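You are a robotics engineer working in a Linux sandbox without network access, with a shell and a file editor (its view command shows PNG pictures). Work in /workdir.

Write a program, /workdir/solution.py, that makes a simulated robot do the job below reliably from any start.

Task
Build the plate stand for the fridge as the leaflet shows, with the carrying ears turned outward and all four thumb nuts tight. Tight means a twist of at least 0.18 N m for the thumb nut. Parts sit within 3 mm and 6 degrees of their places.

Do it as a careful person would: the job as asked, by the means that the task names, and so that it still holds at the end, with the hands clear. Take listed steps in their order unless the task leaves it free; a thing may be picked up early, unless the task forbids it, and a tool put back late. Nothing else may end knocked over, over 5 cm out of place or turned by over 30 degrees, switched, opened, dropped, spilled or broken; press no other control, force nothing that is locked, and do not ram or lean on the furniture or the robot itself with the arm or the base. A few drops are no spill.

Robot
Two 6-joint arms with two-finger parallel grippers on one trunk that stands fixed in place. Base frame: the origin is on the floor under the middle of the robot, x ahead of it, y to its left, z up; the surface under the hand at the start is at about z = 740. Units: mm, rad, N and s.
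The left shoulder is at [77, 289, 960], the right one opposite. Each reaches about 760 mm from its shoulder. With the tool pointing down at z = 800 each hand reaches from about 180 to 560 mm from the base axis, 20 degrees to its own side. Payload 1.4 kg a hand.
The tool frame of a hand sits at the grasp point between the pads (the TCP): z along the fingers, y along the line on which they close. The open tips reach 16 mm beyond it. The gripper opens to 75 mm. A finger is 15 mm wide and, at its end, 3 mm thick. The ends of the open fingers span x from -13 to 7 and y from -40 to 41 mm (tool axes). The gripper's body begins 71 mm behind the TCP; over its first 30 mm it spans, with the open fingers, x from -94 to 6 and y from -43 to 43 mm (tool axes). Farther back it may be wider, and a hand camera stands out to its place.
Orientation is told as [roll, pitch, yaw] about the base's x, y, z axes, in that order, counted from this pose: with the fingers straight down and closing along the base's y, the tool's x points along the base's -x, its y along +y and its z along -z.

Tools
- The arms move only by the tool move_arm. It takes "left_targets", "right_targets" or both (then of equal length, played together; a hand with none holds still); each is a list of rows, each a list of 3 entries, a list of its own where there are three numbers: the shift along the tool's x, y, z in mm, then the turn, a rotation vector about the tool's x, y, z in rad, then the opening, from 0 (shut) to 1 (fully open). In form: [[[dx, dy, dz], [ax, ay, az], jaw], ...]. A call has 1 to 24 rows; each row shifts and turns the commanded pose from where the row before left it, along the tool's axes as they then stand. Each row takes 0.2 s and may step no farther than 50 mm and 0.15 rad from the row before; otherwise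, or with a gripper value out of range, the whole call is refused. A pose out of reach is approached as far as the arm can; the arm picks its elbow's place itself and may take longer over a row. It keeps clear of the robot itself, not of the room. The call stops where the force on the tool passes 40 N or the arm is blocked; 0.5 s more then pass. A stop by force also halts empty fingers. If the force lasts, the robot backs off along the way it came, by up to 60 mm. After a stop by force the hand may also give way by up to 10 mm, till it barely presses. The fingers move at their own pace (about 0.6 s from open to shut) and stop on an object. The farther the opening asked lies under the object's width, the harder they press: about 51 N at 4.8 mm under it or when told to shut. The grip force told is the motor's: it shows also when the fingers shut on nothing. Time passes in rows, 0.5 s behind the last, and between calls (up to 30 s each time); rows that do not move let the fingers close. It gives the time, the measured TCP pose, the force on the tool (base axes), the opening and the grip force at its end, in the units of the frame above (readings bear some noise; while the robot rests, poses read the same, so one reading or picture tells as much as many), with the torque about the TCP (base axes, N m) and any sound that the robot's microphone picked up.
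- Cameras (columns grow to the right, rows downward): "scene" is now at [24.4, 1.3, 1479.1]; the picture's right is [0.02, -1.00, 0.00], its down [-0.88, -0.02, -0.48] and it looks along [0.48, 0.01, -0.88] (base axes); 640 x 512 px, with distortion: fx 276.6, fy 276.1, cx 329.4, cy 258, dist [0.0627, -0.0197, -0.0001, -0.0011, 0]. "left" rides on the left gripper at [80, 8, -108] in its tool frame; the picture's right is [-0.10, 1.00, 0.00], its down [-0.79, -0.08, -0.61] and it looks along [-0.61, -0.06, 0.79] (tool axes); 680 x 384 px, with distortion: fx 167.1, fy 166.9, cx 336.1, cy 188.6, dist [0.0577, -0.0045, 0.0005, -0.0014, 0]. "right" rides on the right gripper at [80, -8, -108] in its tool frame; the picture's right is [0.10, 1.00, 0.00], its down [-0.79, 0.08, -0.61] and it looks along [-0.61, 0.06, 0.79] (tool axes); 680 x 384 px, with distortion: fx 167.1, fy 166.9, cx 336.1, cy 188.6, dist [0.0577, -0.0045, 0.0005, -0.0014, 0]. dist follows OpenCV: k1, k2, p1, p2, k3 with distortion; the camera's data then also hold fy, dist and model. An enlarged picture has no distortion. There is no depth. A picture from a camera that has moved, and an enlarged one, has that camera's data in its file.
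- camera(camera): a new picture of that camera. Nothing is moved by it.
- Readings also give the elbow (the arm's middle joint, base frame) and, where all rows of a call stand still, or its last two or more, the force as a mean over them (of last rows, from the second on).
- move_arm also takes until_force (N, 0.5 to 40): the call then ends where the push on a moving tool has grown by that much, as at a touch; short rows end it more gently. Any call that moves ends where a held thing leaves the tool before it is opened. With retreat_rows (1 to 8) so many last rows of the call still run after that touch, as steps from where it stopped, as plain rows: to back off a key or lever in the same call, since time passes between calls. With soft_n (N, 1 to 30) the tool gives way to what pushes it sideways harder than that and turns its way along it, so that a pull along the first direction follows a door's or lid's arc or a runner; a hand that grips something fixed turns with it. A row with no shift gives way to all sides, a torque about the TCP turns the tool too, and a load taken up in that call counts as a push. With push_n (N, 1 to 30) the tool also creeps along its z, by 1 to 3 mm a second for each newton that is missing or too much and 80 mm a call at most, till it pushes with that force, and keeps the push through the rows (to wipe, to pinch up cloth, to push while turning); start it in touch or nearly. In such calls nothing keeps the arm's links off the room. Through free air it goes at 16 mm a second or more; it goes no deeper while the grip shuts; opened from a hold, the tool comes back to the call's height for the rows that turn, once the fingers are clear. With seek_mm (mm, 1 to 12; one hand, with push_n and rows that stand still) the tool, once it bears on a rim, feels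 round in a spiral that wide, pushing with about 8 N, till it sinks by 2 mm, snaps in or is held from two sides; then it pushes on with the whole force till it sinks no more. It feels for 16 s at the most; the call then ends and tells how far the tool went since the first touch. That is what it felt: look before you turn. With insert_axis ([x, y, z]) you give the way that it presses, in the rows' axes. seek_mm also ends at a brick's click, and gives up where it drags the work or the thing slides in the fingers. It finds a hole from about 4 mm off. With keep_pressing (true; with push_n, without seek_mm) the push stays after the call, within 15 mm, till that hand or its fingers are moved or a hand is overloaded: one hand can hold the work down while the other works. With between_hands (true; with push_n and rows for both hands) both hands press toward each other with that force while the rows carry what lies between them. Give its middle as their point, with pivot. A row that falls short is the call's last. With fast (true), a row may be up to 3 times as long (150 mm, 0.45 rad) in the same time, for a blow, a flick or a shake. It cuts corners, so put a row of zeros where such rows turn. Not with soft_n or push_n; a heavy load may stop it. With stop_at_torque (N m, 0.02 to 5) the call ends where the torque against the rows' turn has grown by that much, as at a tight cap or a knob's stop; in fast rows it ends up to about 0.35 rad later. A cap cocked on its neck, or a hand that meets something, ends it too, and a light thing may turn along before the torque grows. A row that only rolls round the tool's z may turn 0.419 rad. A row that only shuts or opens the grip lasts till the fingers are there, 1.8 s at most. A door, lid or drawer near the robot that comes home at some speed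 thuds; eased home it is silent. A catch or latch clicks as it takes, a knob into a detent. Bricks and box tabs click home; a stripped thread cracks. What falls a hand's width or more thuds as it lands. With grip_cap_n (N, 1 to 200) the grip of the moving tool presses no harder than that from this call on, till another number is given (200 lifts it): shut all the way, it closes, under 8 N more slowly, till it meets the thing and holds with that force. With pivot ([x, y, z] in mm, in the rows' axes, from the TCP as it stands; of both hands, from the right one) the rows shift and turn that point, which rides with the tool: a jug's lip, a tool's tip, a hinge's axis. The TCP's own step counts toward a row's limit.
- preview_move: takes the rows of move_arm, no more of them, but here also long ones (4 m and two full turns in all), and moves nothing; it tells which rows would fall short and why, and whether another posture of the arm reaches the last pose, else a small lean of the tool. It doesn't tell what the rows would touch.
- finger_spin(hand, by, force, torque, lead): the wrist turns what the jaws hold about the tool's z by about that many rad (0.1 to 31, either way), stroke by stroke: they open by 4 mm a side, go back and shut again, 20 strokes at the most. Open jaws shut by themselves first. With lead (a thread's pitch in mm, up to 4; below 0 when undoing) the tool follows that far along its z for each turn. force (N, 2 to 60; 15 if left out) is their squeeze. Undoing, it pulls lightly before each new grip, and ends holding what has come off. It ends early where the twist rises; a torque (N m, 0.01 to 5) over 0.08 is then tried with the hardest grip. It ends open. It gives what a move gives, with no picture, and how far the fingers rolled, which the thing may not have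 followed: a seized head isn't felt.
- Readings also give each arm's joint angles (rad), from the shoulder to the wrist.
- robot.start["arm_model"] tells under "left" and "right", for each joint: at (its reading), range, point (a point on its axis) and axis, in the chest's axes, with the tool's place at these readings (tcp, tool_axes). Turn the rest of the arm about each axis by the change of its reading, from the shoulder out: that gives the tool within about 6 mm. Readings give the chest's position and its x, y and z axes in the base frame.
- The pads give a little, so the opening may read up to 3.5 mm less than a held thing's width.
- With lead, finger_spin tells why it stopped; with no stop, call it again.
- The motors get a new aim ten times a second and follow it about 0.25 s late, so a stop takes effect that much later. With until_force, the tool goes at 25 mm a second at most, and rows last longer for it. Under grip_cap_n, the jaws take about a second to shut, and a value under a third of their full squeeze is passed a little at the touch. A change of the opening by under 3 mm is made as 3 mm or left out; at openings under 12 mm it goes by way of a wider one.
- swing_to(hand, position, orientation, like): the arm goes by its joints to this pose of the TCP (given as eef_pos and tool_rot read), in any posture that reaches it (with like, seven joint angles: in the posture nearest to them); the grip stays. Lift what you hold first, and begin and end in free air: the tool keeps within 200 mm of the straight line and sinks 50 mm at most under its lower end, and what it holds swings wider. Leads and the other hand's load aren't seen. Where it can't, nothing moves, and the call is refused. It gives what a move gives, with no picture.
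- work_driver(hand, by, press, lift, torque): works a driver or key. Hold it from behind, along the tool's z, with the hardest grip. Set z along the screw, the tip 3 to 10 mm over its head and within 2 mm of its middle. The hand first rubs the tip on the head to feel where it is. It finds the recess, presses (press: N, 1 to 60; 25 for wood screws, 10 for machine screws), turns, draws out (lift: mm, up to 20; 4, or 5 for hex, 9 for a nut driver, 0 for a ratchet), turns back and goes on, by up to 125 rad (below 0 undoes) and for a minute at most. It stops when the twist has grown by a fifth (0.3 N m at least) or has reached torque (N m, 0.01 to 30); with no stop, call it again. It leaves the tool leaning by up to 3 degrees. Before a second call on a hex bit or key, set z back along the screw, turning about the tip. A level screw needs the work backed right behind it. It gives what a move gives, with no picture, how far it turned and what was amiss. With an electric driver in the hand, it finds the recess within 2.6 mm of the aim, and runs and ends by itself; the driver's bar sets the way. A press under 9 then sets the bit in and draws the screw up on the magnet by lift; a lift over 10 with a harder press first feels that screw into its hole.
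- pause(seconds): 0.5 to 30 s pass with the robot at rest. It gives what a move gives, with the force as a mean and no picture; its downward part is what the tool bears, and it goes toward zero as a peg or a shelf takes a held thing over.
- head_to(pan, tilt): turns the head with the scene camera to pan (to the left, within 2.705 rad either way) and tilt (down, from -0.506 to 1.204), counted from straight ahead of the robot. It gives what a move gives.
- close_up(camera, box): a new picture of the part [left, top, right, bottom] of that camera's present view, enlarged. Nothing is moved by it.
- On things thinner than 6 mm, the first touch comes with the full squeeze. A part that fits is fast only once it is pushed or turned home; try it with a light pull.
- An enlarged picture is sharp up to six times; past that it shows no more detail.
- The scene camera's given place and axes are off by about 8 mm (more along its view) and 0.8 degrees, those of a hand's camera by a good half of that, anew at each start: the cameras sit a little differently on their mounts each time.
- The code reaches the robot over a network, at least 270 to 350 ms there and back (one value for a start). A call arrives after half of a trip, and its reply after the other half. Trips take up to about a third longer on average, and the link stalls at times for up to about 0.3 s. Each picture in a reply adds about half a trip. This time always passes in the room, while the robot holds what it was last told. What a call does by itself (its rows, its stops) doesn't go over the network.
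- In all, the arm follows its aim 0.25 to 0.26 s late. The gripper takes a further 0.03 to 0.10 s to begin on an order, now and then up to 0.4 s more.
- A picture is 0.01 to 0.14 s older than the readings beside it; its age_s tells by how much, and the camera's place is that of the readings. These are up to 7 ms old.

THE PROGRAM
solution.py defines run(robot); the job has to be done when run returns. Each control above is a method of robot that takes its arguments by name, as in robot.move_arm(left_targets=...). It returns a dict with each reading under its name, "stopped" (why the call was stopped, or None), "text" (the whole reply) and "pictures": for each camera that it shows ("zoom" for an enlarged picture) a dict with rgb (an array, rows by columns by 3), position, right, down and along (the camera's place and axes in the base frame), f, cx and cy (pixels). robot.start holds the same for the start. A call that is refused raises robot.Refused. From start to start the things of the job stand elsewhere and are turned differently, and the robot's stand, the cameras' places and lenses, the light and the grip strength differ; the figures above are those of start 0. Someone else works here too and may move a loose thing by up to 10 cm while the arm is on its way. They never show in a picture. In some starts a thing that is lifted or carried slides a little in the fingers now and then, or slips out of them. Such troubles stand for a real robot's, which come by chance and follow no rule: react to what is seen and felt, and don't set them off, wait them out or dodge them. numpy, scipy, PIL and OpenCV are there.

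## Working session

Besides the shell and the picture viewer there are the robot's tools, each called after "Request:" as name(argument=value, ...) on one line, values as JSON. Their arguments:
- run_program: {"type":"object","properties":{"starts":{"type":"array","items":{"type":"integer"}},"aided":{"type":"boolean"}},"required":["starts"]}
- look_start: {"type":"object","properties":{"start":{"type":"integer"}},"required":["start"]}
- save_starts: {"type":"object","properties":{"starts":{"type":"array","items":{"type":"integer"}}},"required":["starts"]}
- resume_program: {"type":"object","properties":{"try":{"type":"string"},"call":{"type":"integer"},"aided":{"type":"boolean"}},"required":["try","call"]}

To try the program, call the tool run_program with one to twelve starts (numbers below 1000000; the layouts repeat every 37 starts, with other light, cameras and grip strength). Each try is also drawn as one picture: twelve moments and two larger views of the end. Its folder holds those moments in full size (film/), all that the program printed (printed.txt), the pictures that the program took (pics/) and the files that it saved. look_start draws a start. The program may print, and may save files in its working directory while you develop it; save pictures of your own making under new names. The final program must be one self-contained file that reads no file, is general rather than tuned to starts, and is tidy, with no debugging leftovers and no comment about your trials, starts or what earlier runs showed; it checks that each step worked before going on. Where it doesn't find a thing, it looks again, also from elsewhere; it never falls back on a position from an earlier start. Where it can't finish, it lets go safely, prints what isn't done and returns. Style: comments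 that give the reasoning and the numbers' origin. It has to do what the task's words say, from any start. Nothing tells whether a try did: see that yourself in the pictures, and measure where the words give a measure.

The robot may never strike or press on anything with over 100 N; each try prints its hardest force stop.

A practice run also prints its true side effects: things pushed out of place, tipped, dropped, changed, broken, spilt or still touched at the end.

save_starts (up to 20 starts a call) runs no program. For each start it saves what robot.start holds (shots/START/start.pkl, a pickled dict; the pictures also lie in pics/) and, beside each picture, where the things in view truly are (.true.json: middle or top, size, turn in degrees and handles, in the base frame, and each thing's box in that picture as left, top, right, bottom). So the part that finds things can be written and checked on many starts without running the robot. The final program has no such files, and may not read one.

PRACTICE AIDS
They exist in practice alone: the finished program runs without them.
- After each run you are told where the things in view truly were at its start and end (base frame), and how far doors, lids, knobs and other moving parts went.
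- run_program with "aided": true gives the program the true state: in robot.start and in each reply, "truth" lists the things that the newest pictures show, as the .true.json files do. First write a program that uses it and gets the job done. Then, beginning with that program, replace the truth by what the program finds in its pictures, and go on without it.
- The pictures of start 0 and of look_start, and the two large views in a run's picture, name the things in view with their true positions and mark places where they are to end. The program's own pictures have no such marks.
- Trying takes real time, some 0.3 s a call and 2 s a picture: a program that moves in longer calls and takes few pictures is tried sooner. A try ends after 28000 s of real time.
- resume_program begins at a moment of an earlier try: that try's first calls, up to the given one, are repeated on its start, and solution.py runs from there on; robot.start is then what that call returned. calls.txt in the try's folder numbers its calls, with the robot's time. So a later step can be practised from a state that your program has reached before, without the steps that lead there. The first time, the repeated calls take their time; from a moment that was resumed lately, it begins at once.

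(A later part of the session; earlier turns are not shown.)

View /workdir/runs/029_start58/film.png

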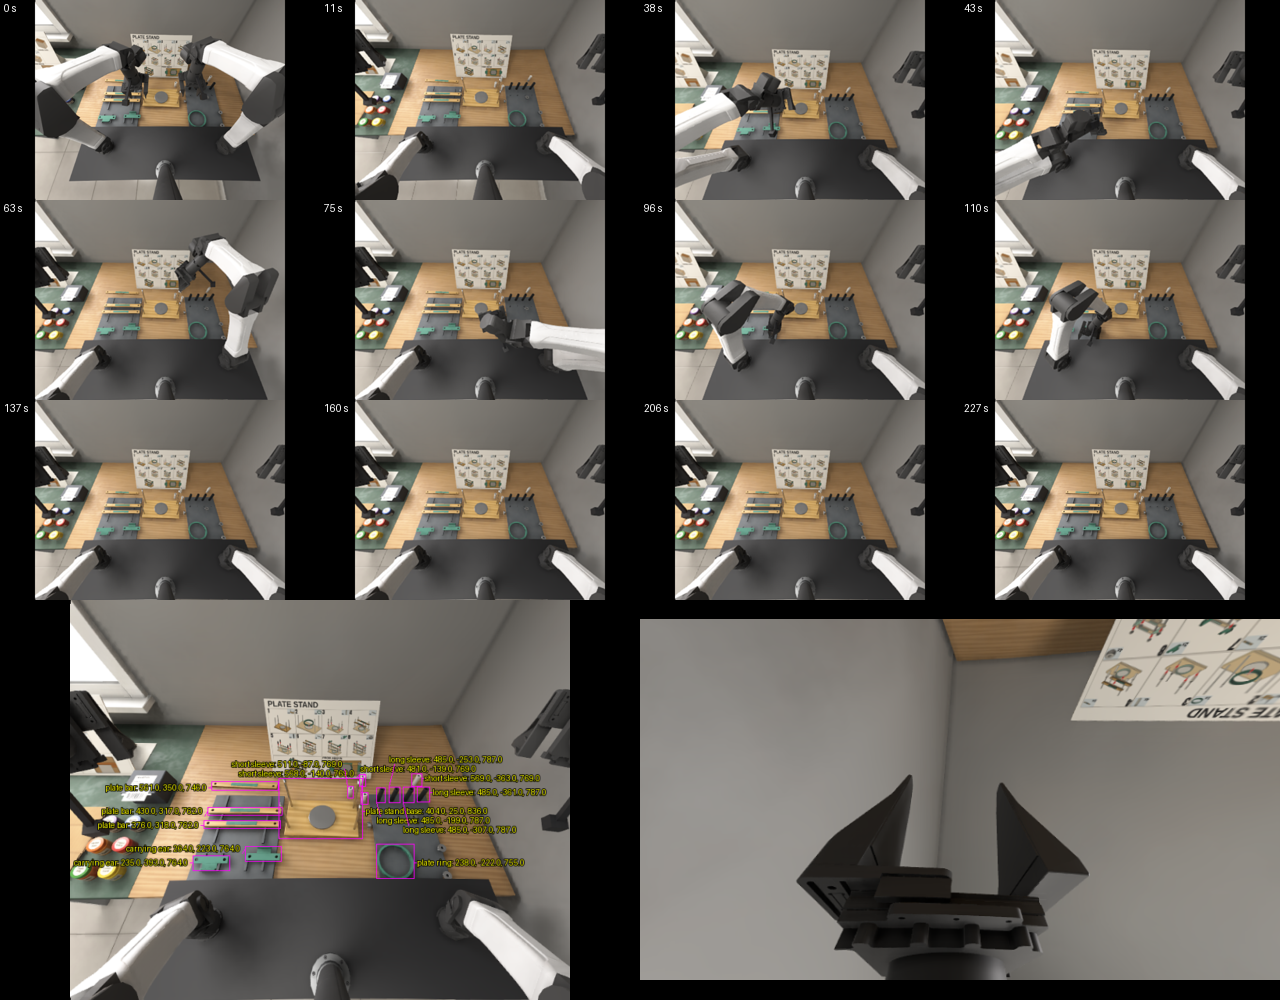

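```bash
cd /workdir; cat p/20_shapes.py | sed -n 95,276p; cat dev.py | head -60
```

```text
                seen = norm((eye + (points - eye) * (near - eye[2]) / (far - eye[2]))[:, :2] - self.at, axis=1) < self.bore
                yield points[seen], tangents[seen]

    def hides(self, eye, points, grow):
        ray, e = points - eye, eye[:2] - self.at
        a, b = (ray[:, :2] ** 2).sum(1) + 1e-12, ray[:, :2] @ e

        def inside(r):
            w = np.sqrt(np.maximum(b * b - a * (e @ e - r * r), 0))
            return (-b - w) / a, (-b + w) / a

        dz = np.where(abs(ray[:, 2]) < 1e-9, 1e-9, ray[:, 2])
        ta, tb = (self.z0 - grow - eye[2]) / dz, (self.z1 + grow - eye[2]) / dz
        t0, t1 = inside(self.radius + grow)
        t0, t1 = np.maximum(t0, np.minimum(ta, tb)).clip(0), np.minimum(t1, np.maximum(ta, tb)).clip(None, 1)
        if not self.bore:
            return t0 < t1
        u0, u1 = inside(self.mouth - grow)
        return (t0 < t1) & ~((u0 <= t0) & (u1 >= t1))


def hidden(eye, points, things, grow):
    """Which points are behind any of the things [(body, pose)], each grown by so many mm."""
    out = np.zeros(len(points), bool)
    for body, X in things:
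        back = inv(X)
        own_eye, own_points = put(back, eye), put(back, points)
        for solid in body:
            out |= solid.hides(own_eye, own_points, grow)
    return out


def balls(body, X):
    """The core of a body at pose X as rows of x, y, z, radius."""
    return np.vstack([np.column_stack([put(X, s.core), np.full(len(s.core), s.ball)]) for s in body])


# The hand in tool axes. Tip and body sizes are given with the robot; the fingers' flare and
# the camera on its stalk were measured in pictures of the hand. A finger's y counts from its
# inner face.
TIP = 16.0
FINGER = [Hull([(x, y, z) for z, back, thick in rows for x in (back, 7) for y in (0, thick)])
          for rows in (((TIP, -7, 3), (-10, -22, 9)), ((-10, -22, 9), (-35, -52, 20)),
                       ((-35, -52, 20), (-52, -94, 29), (-62, -94, 29)))]
PALM = [Box((-94, -43, -105), (6, 43, -62)), Box((-75, -31, -150), (-13, 31, -105)),
        Box((-13, -16, -126), (76, 16, -112)), Box((71, -22, -135), (104, 22, -102))]
PLATE = Box((-300, -420, 800), (158, 420, 852))  # the robot's mounting plate in the base frame, as preview_move tells it
MOUNT = [PLATE], np.eye(4)
MIRROR = np.diag([1.0, -1.0, 1.0, 1.0])


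def hand_at(T, opening):
    """The hand as a list of (body, pose)."""
    return [(PALM[:2], T), (FINGER, T @ shift(y=opening / 2)), (FINGER, T @ MIRROR @ shift(y=opening / 2))]


# ------------------------------------------------------------------------------------- parts
# All sizes were measured in enlarged pictures. A part's origin is the middle of its underside
# as it sits in the stand; the stand's is on the table under the middle of the board.

class Grip:
    """A way to hold a part: the tool's pose in the part's frame, and the width that is held.

    The pads' middle, 7 mm short of the tips, comes to `point`; the jaws close along the part's
    y, turned by `yaw`. `pitch` tips the tool about that line (above 0: the camera goes down).
    `side` (180: from below) and `lean` tip it the other way, and `skew` adds to the yaw. The jaws
    take lean and skew out as they shut, so `held` is the tool's pose from then on. Only a `final` grip can put the part in its place. A part that rights
    itself may be put down `settle` degrees aslant; `release` is its pose then, counted from
    that in which it comes to rest.
    """

    def __init__(self, point, width, pitch=0, lean=0, side=0, yaw=0, skew=0, cost=0.0, final=True, settle=0):
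        self.pose, self.held = (shift(*point) @ turn(2, np.radians(yaw + k * skew)) @ turn(0, np.radians(side + k * lean))
                                @ turn(1, -np.radians(pitch)) @ DOWN @ shift(z=7 - TIP) for k in (1, 0))
        self.span = width / np.cos(np.radians(skew)) + 20 * np.tan(np.radians(abs(skew)))  # what the open jaws have to clear
        self.release = shift(*point) @ shift(z=abs(settle) / 10) @ turn(1, np.radians(settle)) @ inv(shift(*point))
        self.width, self.final = width, final and not side
        self.cost = cost + (pitch / 45) ** 2 + abs(lean) / 5 + abs(skew) / 3

    def as_held(self, hold):
        """This grip as it has turned out."""
        grip = copy.copy(self)
        grip.pose, grip.held, grip.span = hold, hold, self.width
        return grip


class Kind:
    """A kind of part. `same` lists turns that change nothing, `rests` how it may lie, in groups from the usual to the rare."""

    def __init__(self, name, body, same, rests, grips, holes=((0, 0),)):
        self.name, self.body, self.same, self.rests, self.grips = name, body, np.array(same), rests, grips
        self.holes = np.array([(x, y, 0.0) for x, y in holes])
        self.corners = np.vstack([s.corners for s in body])
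        self.middle = (self.corners.min(0) + self.corners.max(0)) / 2
        self.size = norm(self.corners - self.middle, axis=1).max()
        self.round = len(self.same) > 2

    def centre(self, X):
        return put(X, self.middle)

    def bottom(self, X):
        return put(X, self.corners)[:, 2].min()

    def resting(self, R, xy, floor):
        """The pose with turn R that has its middle over xy and its lowest point on the floor."""
        return shift(*(xy[:2] - self.centre(R)[:2]), floor - self.bottom(R)) @ R


def tipped(axis, degrees, count):
    return list(turn(2, around(count)) @ turn(axis, np.radians(degrees)))


def sleeve(name, length, colour):
    over = shift(z=length) @ turn(1, np.pi)
    grips = [Grip((0, 0, z), 18, pitch, cost=cost) for z, cost in ((length - 15, 0), (length / 2, 0.5))
             for pitch in (-25, -12, 0, 15, 28, 40, 50, 60, 75, 90)]
    # Far off, the fingers have to point outward. If it stands, its very top keeps the camera off the table.
    grips += [Grip((0, 0, length - 7), 18, pitch, cost=1) for pitch in (55, 60, 65)]
    grips += [Grip((0, 0, length - 12), 18, pitch, final=False) for pitch in (-42, -55, -70)]
    return Kind(name, [Tube(0, length, 9, 4.5, colour, chamfer=1.2)], [*turn(2, around(24)), *(turn(2, around(24)) @ over)],
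                [[np.eye(4)], tipped(1, 90, 24)[:12]], grips)


ROD_X, ROD_Y, ROD_TOP, BOARD_TOP, BOSS_TOP = 120.0, 45.0, 192.0, 18.0, 23.0
SHOULDER = 177.0  # below its thread, a rod is a little thicker
RODS = [(x * ROD_X, y * ROD_Y) for x in (1, -1) for y in (1, -1)]
HOLE = 4.8  # radius of the holes in bars and ears

# Board and boss have rounded edges, which show 2 mm lower than their tops.
STAND = Kind("base", [Box((-134.7, -74.6, 4.2), (134.7, 74.6, BOARD_TOP - 2), "pine"),
                      Tube(BOARD_TOP - 2, BOSS_TOP - 1.8, 50.8, 0, "grey", rims=(1,))]
             + [Tube(*size, at=rod, rims=rims) for rod in RODS
                for size, rims in (((BOARD_TOP, ROD_TOP - 1, 3.9), ()), ((ROD_TOP - 1, ROD_TOP, 3.1), (1,)))],
             turn(2, around(2)), [tipped(0, 0, 72)[:36]], [])
RING = Kind("ring", [Tube(0, 14, 60, 52, "green")], [*turn(2, around(24)), *(turn(2, around(24)) @ shift(z=14) @ turn(1, np.pi))],
            [[np.eye(4)]], [Grip((0, 56, 14), 8, pitch, yaw=yaw) for yaw in (0, 180) for pitch in (0, 15)])
SHORT = sleeve("short sleeve", 58, "white")
LONG = sleeve("long sleeve", 78, "black")
BAR = Kind("bar", [Box((-135, -12, 0), (135, 12, 10), "wood", [(x, 0, HOLE) for x in (ROD_X, -ROD_X)]),
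                   Box((-55, -7, 10), (55, 7, 11), "green")],
           turn(2, around(2)), [tipped(0, 0, 60)[:30], tipped(0, 27, 60), tipped(0, 180, 60)[:30], tipped(0, 90, 60)],
           [Grip((x, 0, 8.5), 24, pitch, lean, cost=abs(x) / 50, final=abs(x) < 60)
            for x in (0, 20, -20, 55, -55, 95, -95) for pitch in (-25, -12, 0, 12, 25, 42)
            for lean in ((0, 7, -7, 14, -14) if abs(x) != 20 else (0,))]
           # Far off, the hand only reaches with its fingers pointing outward.
           + [Grip((x, 0, 8.5), 24, 42, lean, skew=skew, final=False) for x in (0, 55, -55, 85, -85)
              for skew in (20, -20, 35, -35, 45, -45) for lean in (0, 9 * np.sign(skew))]
           + [Grip((x, y, z), width, pitch, lean, side, cost=abs(x) / 100) for x in (65, -65, 95, -95) for pitch in (-25, 0, 20, 42)
              for y, z, width, side, leans in ((0, 1.5, 24, 180, (0, 10, -10)), (-5, 5, 10, 90, (0,)), (5, 5, 10, -90, (0,))) for lean in leans],
           [(ROD_X, 0), (-ROD_X, 0)])
EAR = Kind("ear", [Box((-57, -12, 0), (57, 12, 4), "green", [(x, 0, HOLE) for x in (ROD_Y, -ROD_Y)]),
                   Box((-24, 12, 0), (24, 28.3, 4), "green"), Box((-24, 28.3, 0), (24, 32, 15.5), "green")],
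           [np.eye(4)], [tipped(0, 0, 36), tipped(0, 15, 36) + tipped(0, -15, 36), tipped(0, 164, 36)],
           [Grip((x, 10, z), 44, pitch, side=side, yaw=yaw, cost=abs(x) / 24) for yaw in (0, 180) for pitch in (-20, 0, 15, 28, 40)
            for x, z, side in ((0, 6, 0), (12, 6, 0), (-12, 6, 0), (14, -3, 180), (-14, -3, 180))]
           # Where the hand has no room for these: leaning away from its lip, by the lip's ends, or by one end of its strip.
           + [Grip((0, 10, 9), 44, pitch, lean * np.cos(np.radians(yaw)), yaw=yaw) for yaw in (0, 180) for pitch in (0, 20) for lean in (10, 18)]
           + [Grip((0, 25, 7), 48, pitch, lean, yaw=yaw, cost=1) for yaw in (90, -90) for pitch in (-25, 0, 20, 40, 55) for lean in (0, 10, -10)]
           + [Grip((x, 0, 6), 24, pitch, yaw=yaw, cost=2, final=False) for yaw in (0, 180) for pitch in (-25, 0, 20, 40) for x in (42, -42)],
           [(ROD_Y, 0), (-ROD_Y, 0)])
NUT = Kind("thumb nut", [Tube(5.3, 15, 13.5, 4.35, "steel"), Tube(0, 5.3, 7.5, 4.35, "steel", rims=(-1,))],
           turn(2, around(24)),
           [[np.eye(4), turn(1, np.pi)], [R for tilt, n in ((22, 8), (45, 12), (68, 16), (90, 16)) for R in tipped(1, tilt, n)]],
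           # It falls back on its hub from up to 38 degrees, as its weight lies 9.6 mm over a foot 7.5 mm in radius.
           [Grip((0, 0, 11), 27, pitch, final=pitch == 0, settle=np.clip(0.45 * pitch, -20, 20))
            for pitch in (0, -15, 15, -30, 30, -45, 45, -60, 60, -75, 75, -90, 90)]
           + [Grip((0, 0, 7), 27, pitch, side=180) for pitch in range(-75, 76, 25)])
KIT = {RING: 1, SHORT: 4, BAR: 4, LONG: 4, EAR: 2, NUT: 4}

# The leaflet's steps 2 to 8: the kind of part, and its places in the stand's frame. Each layer
# lies on the one before. An ear's lip is on its +y side, which has to point away from the middle.
LOWER_BARS = BOARD_TOP + 58
UPPER_BARS = LOWER_BARS + 10 + 78
STEPS = [(RING, [shift(z=BOARD_TOP)]),
         (SHORT, [shift(*rod, BOARD_TOP) for rod in RODS]),
         (BAR, [shift(0, y, LOWER_BARS) for y in (ROD_Y, -ROD_Y)]),
         (LONG, [shift(*rod, LOWER_BARS + 10) for rod in RODS]),
         (BAR, [shift(0, y, UPPER_BARS) for y in (ROD_Y, -ROD_Y)]),
         (EAR, [shift(end * ROD_X, 0, UPPER_BARS + 10) @ turn(2, -end * np.pi / 2) for end in (1, -1)]),
         (NUT, [shift(*rod, UPPER_BARS + 14) for rod in RODS])]


import glob,time,pickle,sys,re
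for _f in sorted(glob.glob('/workdir/p/[1-9]*.py')): exec(compile(open(_f).read(),_f,'exec'))
from data import *
np.set_printoptions(precision=2,suppress=True,linewidth=170)
def draw(v,things,im=None,col=(0,255,0),others=(),k=1):
    if im is None: im=cv2.resize(v.rgb,None,fx=k,fy=k,interpolation=cv2.INTER_CUBIC)[...,::-1].copy()
    for u in v.outline(things,others,gap=3)[1]: cv2.circle(im,tuple(np.round((u+.5)*k-.5).astype(int)),0 if k==1 else 1,col,-1)
    return im
def grid(ims,cols,f,scale=1):
    h=max(i.shape[0] for i in ims);w=max(i.shape[1] for i in ims); M=np.zeros((h*((len(ims)+cols-1)//cols),w*cols,3),np.uint8)
    for n,i in enumerate(ims): M[n//cols*h:n//cols*h+i.shape[0],n%cols*w:n%cols*w+i.shape[1]]=i
    cv2.imwrite(f,M if scale==1 else cv2.resize(M,None,fx=scale,fy=scale,interpolation=cv2.INTER_AREA))
def frames(run,pat):
    """(call, picture file, line) for logged lines"""
    calls=[l.split() for l in open(f'runs/{run}/calls.txt')]; shots=[int(c[0]) for c in calls if c[-1]=='close_up']
    files=dict(zip(shots,sorted(glob.glob(f'runs/{run}/pics/*zoom.png'))))
    for l in open(f'runs/{run}/log.txt'):
        m=re.match(r'\[(\d+) t\d+\]\s*'+pat,l)
        if m: yield int(m[1]),files[int(m[1])],l
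KINDS={k.name:k for k in [STAND,*KIT]}
class U(pickle.Unpickler):
    def persistent_load(s,i): return None if i=='robot' else globals()[i[6:]] if i.startswith('class ') else KINDS[i]
    def find_class(s,m,n): return globals()[n] if 'run_path' in m else super().find_class(m,n)
def loadjob(f): return U(open(f,'rb')).load()
def dumped(run,*names):
    files=sorted(glob.glob(f'runs/{run}/pics/*zoom.png')); f=open(f'runs/{run}/frames.pkl','rb')
    while True:
        try: d=pickle.load(f)
        except EOFError: return
        if d['name'] in names: d['file']=files[d['pic']-1]; d['things']=[(KINDS[k],X) for k,X in d['things']]; yield d
import json
def loadpic(f):
    d=json.load(open(f[:-4]+'.json')); d['rgb']=cv2.imread(f)[...,::-1].copy(); return d
def viewof(d,white=np.zeros(3),screens=()): return View(loadpic(d['file']),d['camera'],white,screens)
```

```bash
cd /workdir; cat p/60_arms.py; grep -n "PLATE\b *=\|^MAT\|^TABLE\|^MOUNT" p/*.py
```

```text
# -------------------------------------------------------------------------------------- arms

FULL = 75.0  # the gripper's widest opening


class Trouble(Exception):
    """A step didn't work. The job looks at the table again and goes on from what it sees."""


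# A picture that shows too little can also make a fit fail in its arithmetic.
SETBACKS = (Trouble, ValueError, TypeError, LookupError, ArithmeticError, cv2.error)


def read_pose(state, side):
    T = shift(*state[side + "_eef_pos"])
    T[:3, :3] = Rotation.from_euler("xyz", state[side + "_tool_rot"]).as_matrix() @ DOWN[:3, :3]
    return T


def eased(count):
    """Shares of a way for rows that start and end gently."""
    steps = np.r_[0.5, np.ones(max(0, int(np.ceil(count - 1.2)))), 0.5, 0.2]
    return np.cumsum(steps) / steps.sum()


class Arm:
    """One arm. Its postures are true joint angles: the readings plus the calibration's offsets.

    Friction lets a joint follow only when its command leads by some 10 mrad, and its weight makes
    it sag. So each command is set ahead by both, as learnt from where moves end. Since the joints
    stick and slip, the tool still ends about a millimetre off.
    """

    FRICTION = np.array([0.0055, 0.012, 0.012, 0.012, 0.010, 0.010])
    FINE = np.array([0.0005, 0.0005, 0.0005, 0.001, 0.001, 0.001])  # 0.2 mm at the tool

    def __init__(self, rig, side):
        self.rig, self.side, self.sign = rig, side, SIDES[side]
        self.friction, self.sag, self.way = self.FRICTION.copy(), np.zeros(6), np.ones(6)
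        self.aim, self.in_step = self.read, False  # the command, and whether it is exactly known
        self.jaw = FULL
        self.part = self.grip = self.hold = None  # what it holds, by which Grip, and the tool's pose in it
        self.way_out = None  # where the tool has to go, straight, before it is free to travel

    @property
    def read(self):
        # The pose is told more finely than the joints.
        q = np.delete(self.rig.state[self.side + "_joint angles"], 2)
        fine = inverse(self.sign, read_pose(self.rig.state, self.side))
        return fine if (abs(fine - q) < 0.005).all() else q

    @property
    def offsets(self):
        return self.rig.cal.part(self.side, 1)

    @property
    def q(self):
        return self.read + self.offsets

    @property
    def pose(self):
        return self.rig.cal.tool(self.side, self.read)

    @property
    def opening(self):
        return self.rig.state[self.side + "_opening"]

    @property
    def torque(self):
        """About the vertical, as it resists a clockwise turn (N m)."""
        return self.rig.state[self.side + "_wrist_torque"][2]

    @property
    def load(self):
        """What it holds, as balls in the tool's frame."""
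        return None if self.part is None else balls(self.part.kind.body, inv(self.hold))

    def solve(self, T):
        return inverse(self.sign, inv(self.rig.cal.foot(self.side)) @ T)

    def slack(self, q):
        return slack(q - self.offsets)

    def frames(self, q):
        foot = self.rig.cal.foot(self.side)
        return [foot @ frame for frame in links(self.sign, q)]

    def line(self, T, step=15.0):
        """Postures that take the tool straight to T, at most `step` mm a row."""
        here = self.pose
        way = untwist(inv(here) @ T)
        path = self.solve(np.array([here @ twist(s * way) for s in eased(max(norm(way[:3]), 200 * norm(way[3:])) / step)]))
        if np.isnan(path).any():
            raise Trouble(f"the {self.side} hand's way is out of reach")
        return path

    def sweep(self, postures):
        """Rows through the postures by the joints, at most 40 mm or 0.13 rad each."""
        path = []
        for a, b in zip([self.q, *postures], postures):
            T = forward(self.sign, a + np.linspace(0, 1, 9)[:, None] * (b - a))
            steps = np.array([untwist(step) for step in inv(T[:-1]) @ T[1:]])
            count = 8 * max(norm(steps[:, :3], axis=1).max() / 40, norm(steps[:, 3:], axis=1).max() / 0.13)
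            path.extend(a + eased(count)[:, None] * (b - a))

    def commands(self, path):
        """Commands for a path, each joint ahead by its lag; and which joints end it in a good slide."""
        out, at, run = [self.aim], self.read, np.zeros(6)
        for q in path - self.offsets:
            moving = abs(q - at) > self.FINE
            way = np.where(moving, np.sign(q - at), self.way)
            run = run * (way == self.way) + moving * abs(q - at)
            at, self.way = np.where(moving, q, at), way
            out.append(np.where(moving, q + self.sag + way * self.friction, out[-1]).clip(LOW, HIGH))
        return np.array(out), run > 0.01

    def has_strayed(self):
        """In free air, whether it lies farther from its command than friction allows."""
        return (abs(self.aim - self.read - self.sag) > self.friction + 0.018).any()

    def learn(self, sliding):
        surprise = sliding * np.clip(self.aim - self.read - self.sag - self.way * self.friction, -0.008, 0.008)
        self.sag += 0.35 * surprise
        self.friction += 0.08 * self.way * surprise


class Rig:
    """The robot: its arms, its cameras and their calibration."""

    def __init__(self, robot):
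        self.robot, self.state = robot, dict(robot.start)
        self.lenses = robot.start["pictures"]
        self.cal = Calibration({side: inv(read_pose(self.state, side)) @ frame_of(self.lenses[side]) for side in SIDES}, None)
        self.whites = {name: table_colour(picture["rgb"]) for name, picture in self.lenses.items()}
        self.arms = [Arm(self, side) for side in SIDES]

    def other(self, arm):
        return self.arms[arm is self.arms[0]]

    def call(self, tool, **arguments):
        try:
            reply = getattr(self.robot, tool)(**arguments)
        except self.robot.Refused as refusal:
            raise Trouble(f"a call was refused: {refusal}") from refusal
        self.state.update(reply)
        return reply

    def get_in_step(self, arm):
        """Rows count from the last command. Where that isn't known, one absolute move sets it."""
        if not arm.in_step:
            aim = arm.read + arm.sag
            T = forward(arm.sign, aim)
            # If it is refused, the learnt lags make up for the difference till the next try.
            with contextlib.suppress(Trouble):
                self.call("swing_to", hand=arm.side, position=T[:3, 3].tolist(), like=np.insert(aim, 2, 0).tolist(),
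                          orientation=Rotation.from_matrix((T @ DOWN)[:3, :3]).as_euler("xyz").tolist())
                arm.aim, arm.in_step = aim, True

    def send(self, commands, jaws=None, **options):
        """Plays joint commands {arm: (n, 6)}, the present one first, as rows of move_arm.

        `jaws` are the openings on the way to each further command, if they change.
        """
        # Long steps are cut up, alike for both arms, to keep under 50 mm and 0.15 rad a row (if fast, 3 times that).
        pieces, stride = 1, 3 if options.get("fast") else 1
        for arm, c in commands.items():
            T = forward(arm.sign, c)
            steps = np.array([untwist(step) for step in inv(T[:-1]) @ T[1:]])
            pieces = np.maximum(pieces, np.maximum(norm(steps[:, :3], axis=1) / 47, norm(steps[:, 3:], axis=1) / 0.145) / stride)
        marks = np.r_[0, np.concatenate([i + np.arange(1, n + 1) / n for i, n in enumerate(np.ceil(pieces))])]
        commands = {arm: np.column_stack([np.interp(marks, range(len(c)), j) for j in c.T]) for arm, c in commands.items()}
        for first in range(0, len(marks) - 1, 24):
            for arm, c in commands.items():
                T = forward(arm.sign, c[first:first + 25])
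                options[arm.side + "_targets"] = rows = []
                for x, mark in zip(map(untwist, inv(T[:-1]) @ T[1:]), marks[first:]):
                    if jaws is not None:
                        arm.jaw = float(jaws[min(int(mark), len(jaws) - 1)])
                    rows.append([x[:3].tolist(), x[3:].tolist(), arm.jaw / FULL])
            stopped = self.call("move_arm", **options)["stopped"]
            for arm, c in commands.items():
                arm.aim, arm.in_step = (arm.read, False) if stopped else (c[first:first + 25][-1], arm.in_step)
            if stopped:
                raise Trouble(f"a move was stopped: {stopped}")

    def follow(self, paths, free=False, **options):
        """Moves arms along paths {arm: postures} of equal length; `free` says that they end in free air."""
        plans = {arm: arm.commands(path) for arm, path in paths.items()}
        self.send({arm: np.vstack([c, c[-1]]) for arm, (c, _) in plans.items()}, **options)
        for arm, (_, sliding) in plans.items():
            if free and arm.has_strayed():
                # The robot has changed a row, to keep clear of itself; the next rows would count from elsewhere.
                arm.in_step = False
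                self.get_in_step(arm)
                self.follow({arm: arm.sweep(paths[arm][-1:])})
            else:
                arm.learn(sliding & free)

    def set_jaws(self, openings, squeeze=200):
        for arm, opening in openings.items():
            arm.jaw = float(np.clip(opening, 0, FULL))
        self.send({arm: np.array([arm.aim] * 2) for arm in openings}, grip_cap_n=squeeze)

    def overview(self):
        """The table in three enlarged pictures of the head camera: x from 160 to 830, y to 700 either way."""
        lens = self.lenses["scene"]
        tiles = []
        for middle in (-0.56, 0, 0.56):
            box = lens["f"] * np.array([middle - 0.42, -0.3, middle + 0.42, 0.372]) + [lens["cx"], lens["cy"]] * 2
            tiles.append(self.snap("scene", box))
        if self.cal.head is None:
            self.cal.head = frame_of(tiles[0])
        return mosaic(tiles)

    def scene_view(self, picture):
        hands = [thing for arm in self.arms for thing in hand_at(arm.pose, arm.opening)]
        return View(picture, self.cal.camera("scene"), self.whites["scene"], [MOUNT, *hands])

    def snap(self, camera, box):
        """An enlarged picture of a box, which is pushed inside the camera's view if need be."""
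        size = np.array(self.lenses[camera]["rgb"].shape[1::-1])
        extent = np.minimum(np.subtract(box[2:], box[:2]), size)
        corner = np.clip(box[:2], 0, size - extent)
        return self.call("close_up", camera=camera, box=np.r_[corner, corner + extent].round(2).tolist())["pictures"]["zoom"]

    def hand_view(self, arm, picture):
        return View(picture, self.cal.camera(arm.side, arm.read), self.whites[arm.side], hand_at(arm.pose, arm.opening))

    def look(self, arm, points, narrowest=150):
        """An enlarged view, from a hand's camera, of as many of the points as it can show."""
        lens = self.lenses[arm.side]
        size = np.array(lens["rgb"].shape[1::-1])
        local = put(inv(self.cal.camera(arm.side, arm.read)), points)
        flat = (local[:, :2] / np.maximum(local[:, 2:], 10)).clip(-1.05, 1.05)
        half = max(narrowest / 2, ((np.ptp(flat, axis=0) * lens["f"] / 2 + 8) * size[0] / size).max()) * size / size[0]
        middle = (flat.min(0) + flat.max(0)) / 2
        middle = middle * (1 + lens["dist"][0] * middle @ middle) * lens["f"] + [lens["cx"], lens["cy"]]
        return self.hand_view(arm, self.snap(arm.side, np.r_[middle - half, middle + half]))


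p/10_geometry.py:21:TABLE = 740.0
p/20_shapes.py:141:PLATE = Box((-300, -420, 800), (158, 420, 852))  # the robot's mounting plate in the base frame, as preview_move tells it
p/20_shapes.py:142:MOUNT = [PLATE], np.eye(4)
p/40_survey.py:3:MAT = 8.0  # thickness of the kit's mats, and again the height of the rails on them
```

```bash
cd /workdir; for d in runs/027_* runs/028_* runs/029_*; do echo $d $(stat -c '%w' $d/log.txt | cut -c12-19) $(stat -c '%y' $d/log.txt | cut -c12-19) $(ls -tr $d/ov | head -1 | xargs -I{} stat -c '%y' $d/ov/{} | cut -c12-19) $(tail -1 $d/log.txt); done; cat t_shove.py; sed -n 1,60p p/20_shapes.py; grep -n "def height" -A12 p/40_survey.py
```

```text
runs/027_start63 21:59:39 22:00:37 22:00:37 [8 t12] END cpu 19 3 pics
runs/027_start64 21:59:02 22:00:08 22:00:08 [8 t12] END cpu 22 3 pics
runs/027_start65 22:00:19 22:01:07 22:01:07 [8 t11] END cpu 20 3 pics
runs/027_start66 21:59:03 21:59:52 21:59:52 [8 t12] END cpu 16 3 pics
runs/027_start67 21:59:03 22:00:00 22:00:00 [8 t12] END cpu 21 3 pics
runs/027_start68 21:59:42 22:00:30 22:00:30 [8 t12] END cpu 15 3 pics
runs/027_start69 21:59:42 22:00:35 22:00:35 [8 t11] END cpu 16 3 pics
runs/027_start70 21:59:02 22:00:04 22:00:04 [8 t12] END cpu 20 3 pics
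runs/027_start71 22:00:18 22:01:06 22:01:06 [8 t12] END cpu 19 3 pics
runs/027_start72 22:00:15 22:01:03 22:01:03 [8 t12] END cpu 20 3 pics
runs/027_start73 21:59:43 22:00:38 22:00:38 [8 t12] END cpu 19 3 pics
runs/028_start50 22:30:31 22:38:34 22:31:23 [80 t245] END cpu 108 31 pics
runs/028_start58 22:31:12 22:37:13 22:32:07 [52 t174] END cpu 72 19 pics
runs/028_start62 22:30:32 22:37:35 22:31:19 [77 t211] END cpu 69 27 pics
runs/028_start64 22:31:19 22:36:44 22:32:13 [53 t148] END cpu 52 20 pics
runs/028_start65 22:31:20 22:35:41 22:32:16 [41 t125] END cpu 50 16 pics
runs/028_start66 22:30:33 22:40:21 22:31:20 [86 t180] END cpu 141 40 pics
runs/028_start68 22:31:16 22:38:05 22:32:10 [57 t132] END cpu 107 34 pics
runs/028_start70 22:30:31 22:35:17 22:31:20 [48 t132] END cpu 47 17 pics
runs/029_start50 22:50:40 23:00:49 22:51:28 [84 t215] END cpu 166 43 pics
runs/029_start58 22:50:34 22:58:38 22:51:21 [54 t116] END cpu 149 30 pics
runs/029_start64 22:50:39 23:00:42 22:51:30 [59 t125] END cpu 208 33 pics
runs/029_start68 22:50:39 22:55:26 22:51:24 [48 t135] END cpu 51 19 pics
exec(open('t_flow.py').read().split("for n in map")[0])
n=int(sys.argv[1]); j=IdealJob(n); j.begin(); j.bring_stand_near(); print(n,j.cal.stand()[:2,3],np.degrees(yaw_of(j.cal.stand())))
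if n==21:
    p=Part(BAR,shift(170,248,745)@turn(2,np.pi/2)@turn(0,np.radians(-26 if len(sys.argv)<3 else 26))); j.parts.append(p); print([t for t in truth(21) if 'bar' in t['name']][-1],p.X[:3,2])
else:
    j.seated=[(k,Y) for k,pl in STEPS for Y in pl]
    p=Part(NUT,shift(168,-105,740)) if n==29 else [p for p in j.parts if p.kind is NUT and norm(p.centre[:2]-(470,-104))<20][0]; j.parts=[p]
t=time.time(); r=j.room(without=p); print([(w.round(2),l) for w,l in shove_aims(r,j.arms,p)][:14],time.time()-t)
plan=shove_plan(r,j.arms,p); print(time.time()-t)
if plan: print(plan[0].side,plan[2],plan[1][1][:3,:3].T,np.array([put(T,(0,0,TIP)) for T in plan[1]]))
if plan: j.shove(p,*plan); print(j.txt)
# ------------------------------------------------------------------------------------ shapes
# A body is a list of boxes and tubes. Each tells its edges as seen from an eye (points,
# tangents), what it hides, spots where its colour shows, and a core of balls for collisions.

def circle(centre, radius, step):
    a = around(max(10, int(2 * np.pi * radius / step)))
    out = np.column_stack([np.cos(a), np.sin(a), 0 * a])
    return np.add(centre, radius * out), np.cross(UP, out), out


def spread(lo, hi, step):
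    """The middles of pieces about one step long from lo to hi."""
    n = max(1, int((hi - lo) / step))
    return lo + (np.arange(n) + 0.5) * (hi - lo) / n


class Hull:
    """The convex solid round some corners."""

    def __init__(self, corners):
        self.corners = np.array(corners, float)
        self.planes = np.unique(ConvexHull(self.corners).equations.round(6), axis=0)

    def hides(self, eye, points, grow):
        rate = (points - eye) @ self.planes[:, :3].T
        t = (grow - self.planes @ np.r_[eye, 1]) / np.where(abs(rate) < 1e-9, 1e-9, rate)
        return np.where(rate <= -1e-9, t, 0).max(1).clip(0) < np.where(rate > -1e-9, t, 1).min(1).clip(None, 1)


class Box(Hull):
    def __init__(self, lo, hi, colour="", holes=()):
        super().__init__(list(itertools.product(*zip(lo, hi))))
        self.lo, self.hi, self.colour, self.holes = np.array(lo, float), np.array(hi, float), colour, holes
        self.ball = r = (self.hi - self.lo).min() / 2
        rows = [np.linspace(a + r, b - r, 1 + int(np.ceil((b - a - 2 * r) / max(2 * r, 9)))) for a, b in zip(lo, hi)]
        self.core = np.array(list(itertools.product(*rows)))
        self.spots = np.array(list(itertools.product(*[spread(a, b, 13) for a, b in zip(lo, hi)])))

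    def edges(self, eye, step):
        for a in range(3):
            b, c = (a + 1) % 3, (a + 2) % 3
            along = spread(self.lo[a], self.hi[a], step)
            for (vb, sb), (vc, sc) in itertools.product(*[((self.lo[k], -1), (self.hi[k], 1)) for k in (b, c)]):
                if (eye[b] - vb) * sb > 0 or (eye[c] - vc) * sc > 0:
                    points = np.empty((len(along), 3))
                    points[:, a], points[:, b], points[:, c] = along, vb, vc
                    yield points, np.tile(np.eye(3)[a], (len(along), 1))
        for x, y, r in self.holes:
            yield circle((x, y, self.hi[2] if eye[2] > self.hi[2] else self.lo[2]), r, step / 2)[:2]


class Tube:
    """Upright round thing. `rims` names the ends (-1 foot, 1 top) that show as an edge."""

    def __init__(self, z0, z1, radius, bore=0.0, colour="", at=(0, 0), rims=(-1, 1), chamfer=0.0):
        self.at, self.z0, self.z1, self.radius, self.bore = np.array(at, float), z0, z1, radius, bore
        self.colour, self.rims, self.chamfer, self.mouth = colour, rims, chamfer, bore + chamfer
        self.corners = np.vstack([circle((*at, z), radius, radius / 3)[0] for z in (z0, z1)])
        if radius < 10:
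            self.ball = radius
83:    def height(self, points):
84-        return TABLE + MAT * self.read(self.mats, points)
85-
86-
87-def floor_under(chart, kind, X, stand):
88-    """The height on which a part's lowest point probably lies."""
89-    x, y, _ = put(inv(stand), kind.centre(X))
90-    if abs(x) < 135 and abs(y) < 75:
91-        return TABLE + (BOSS_TOP if np.hypot(x, y) < 50 else BOARD_TOP)
92-    core = balls(kind.body, X)
93-    on_mat = chart.read(chart.mats, core[core[:, 2] - core[:, 3] < kind.bottom(X) + 5]).mean()
94-    # Bars and ears are laid out on rails, though an ear may have slipped off them.
95-    return TABLE + ramp(on_mat, 0.1, 0.6) * MAT * {BAR: 2, EAR: 1.6}.get(kind, 1)
```

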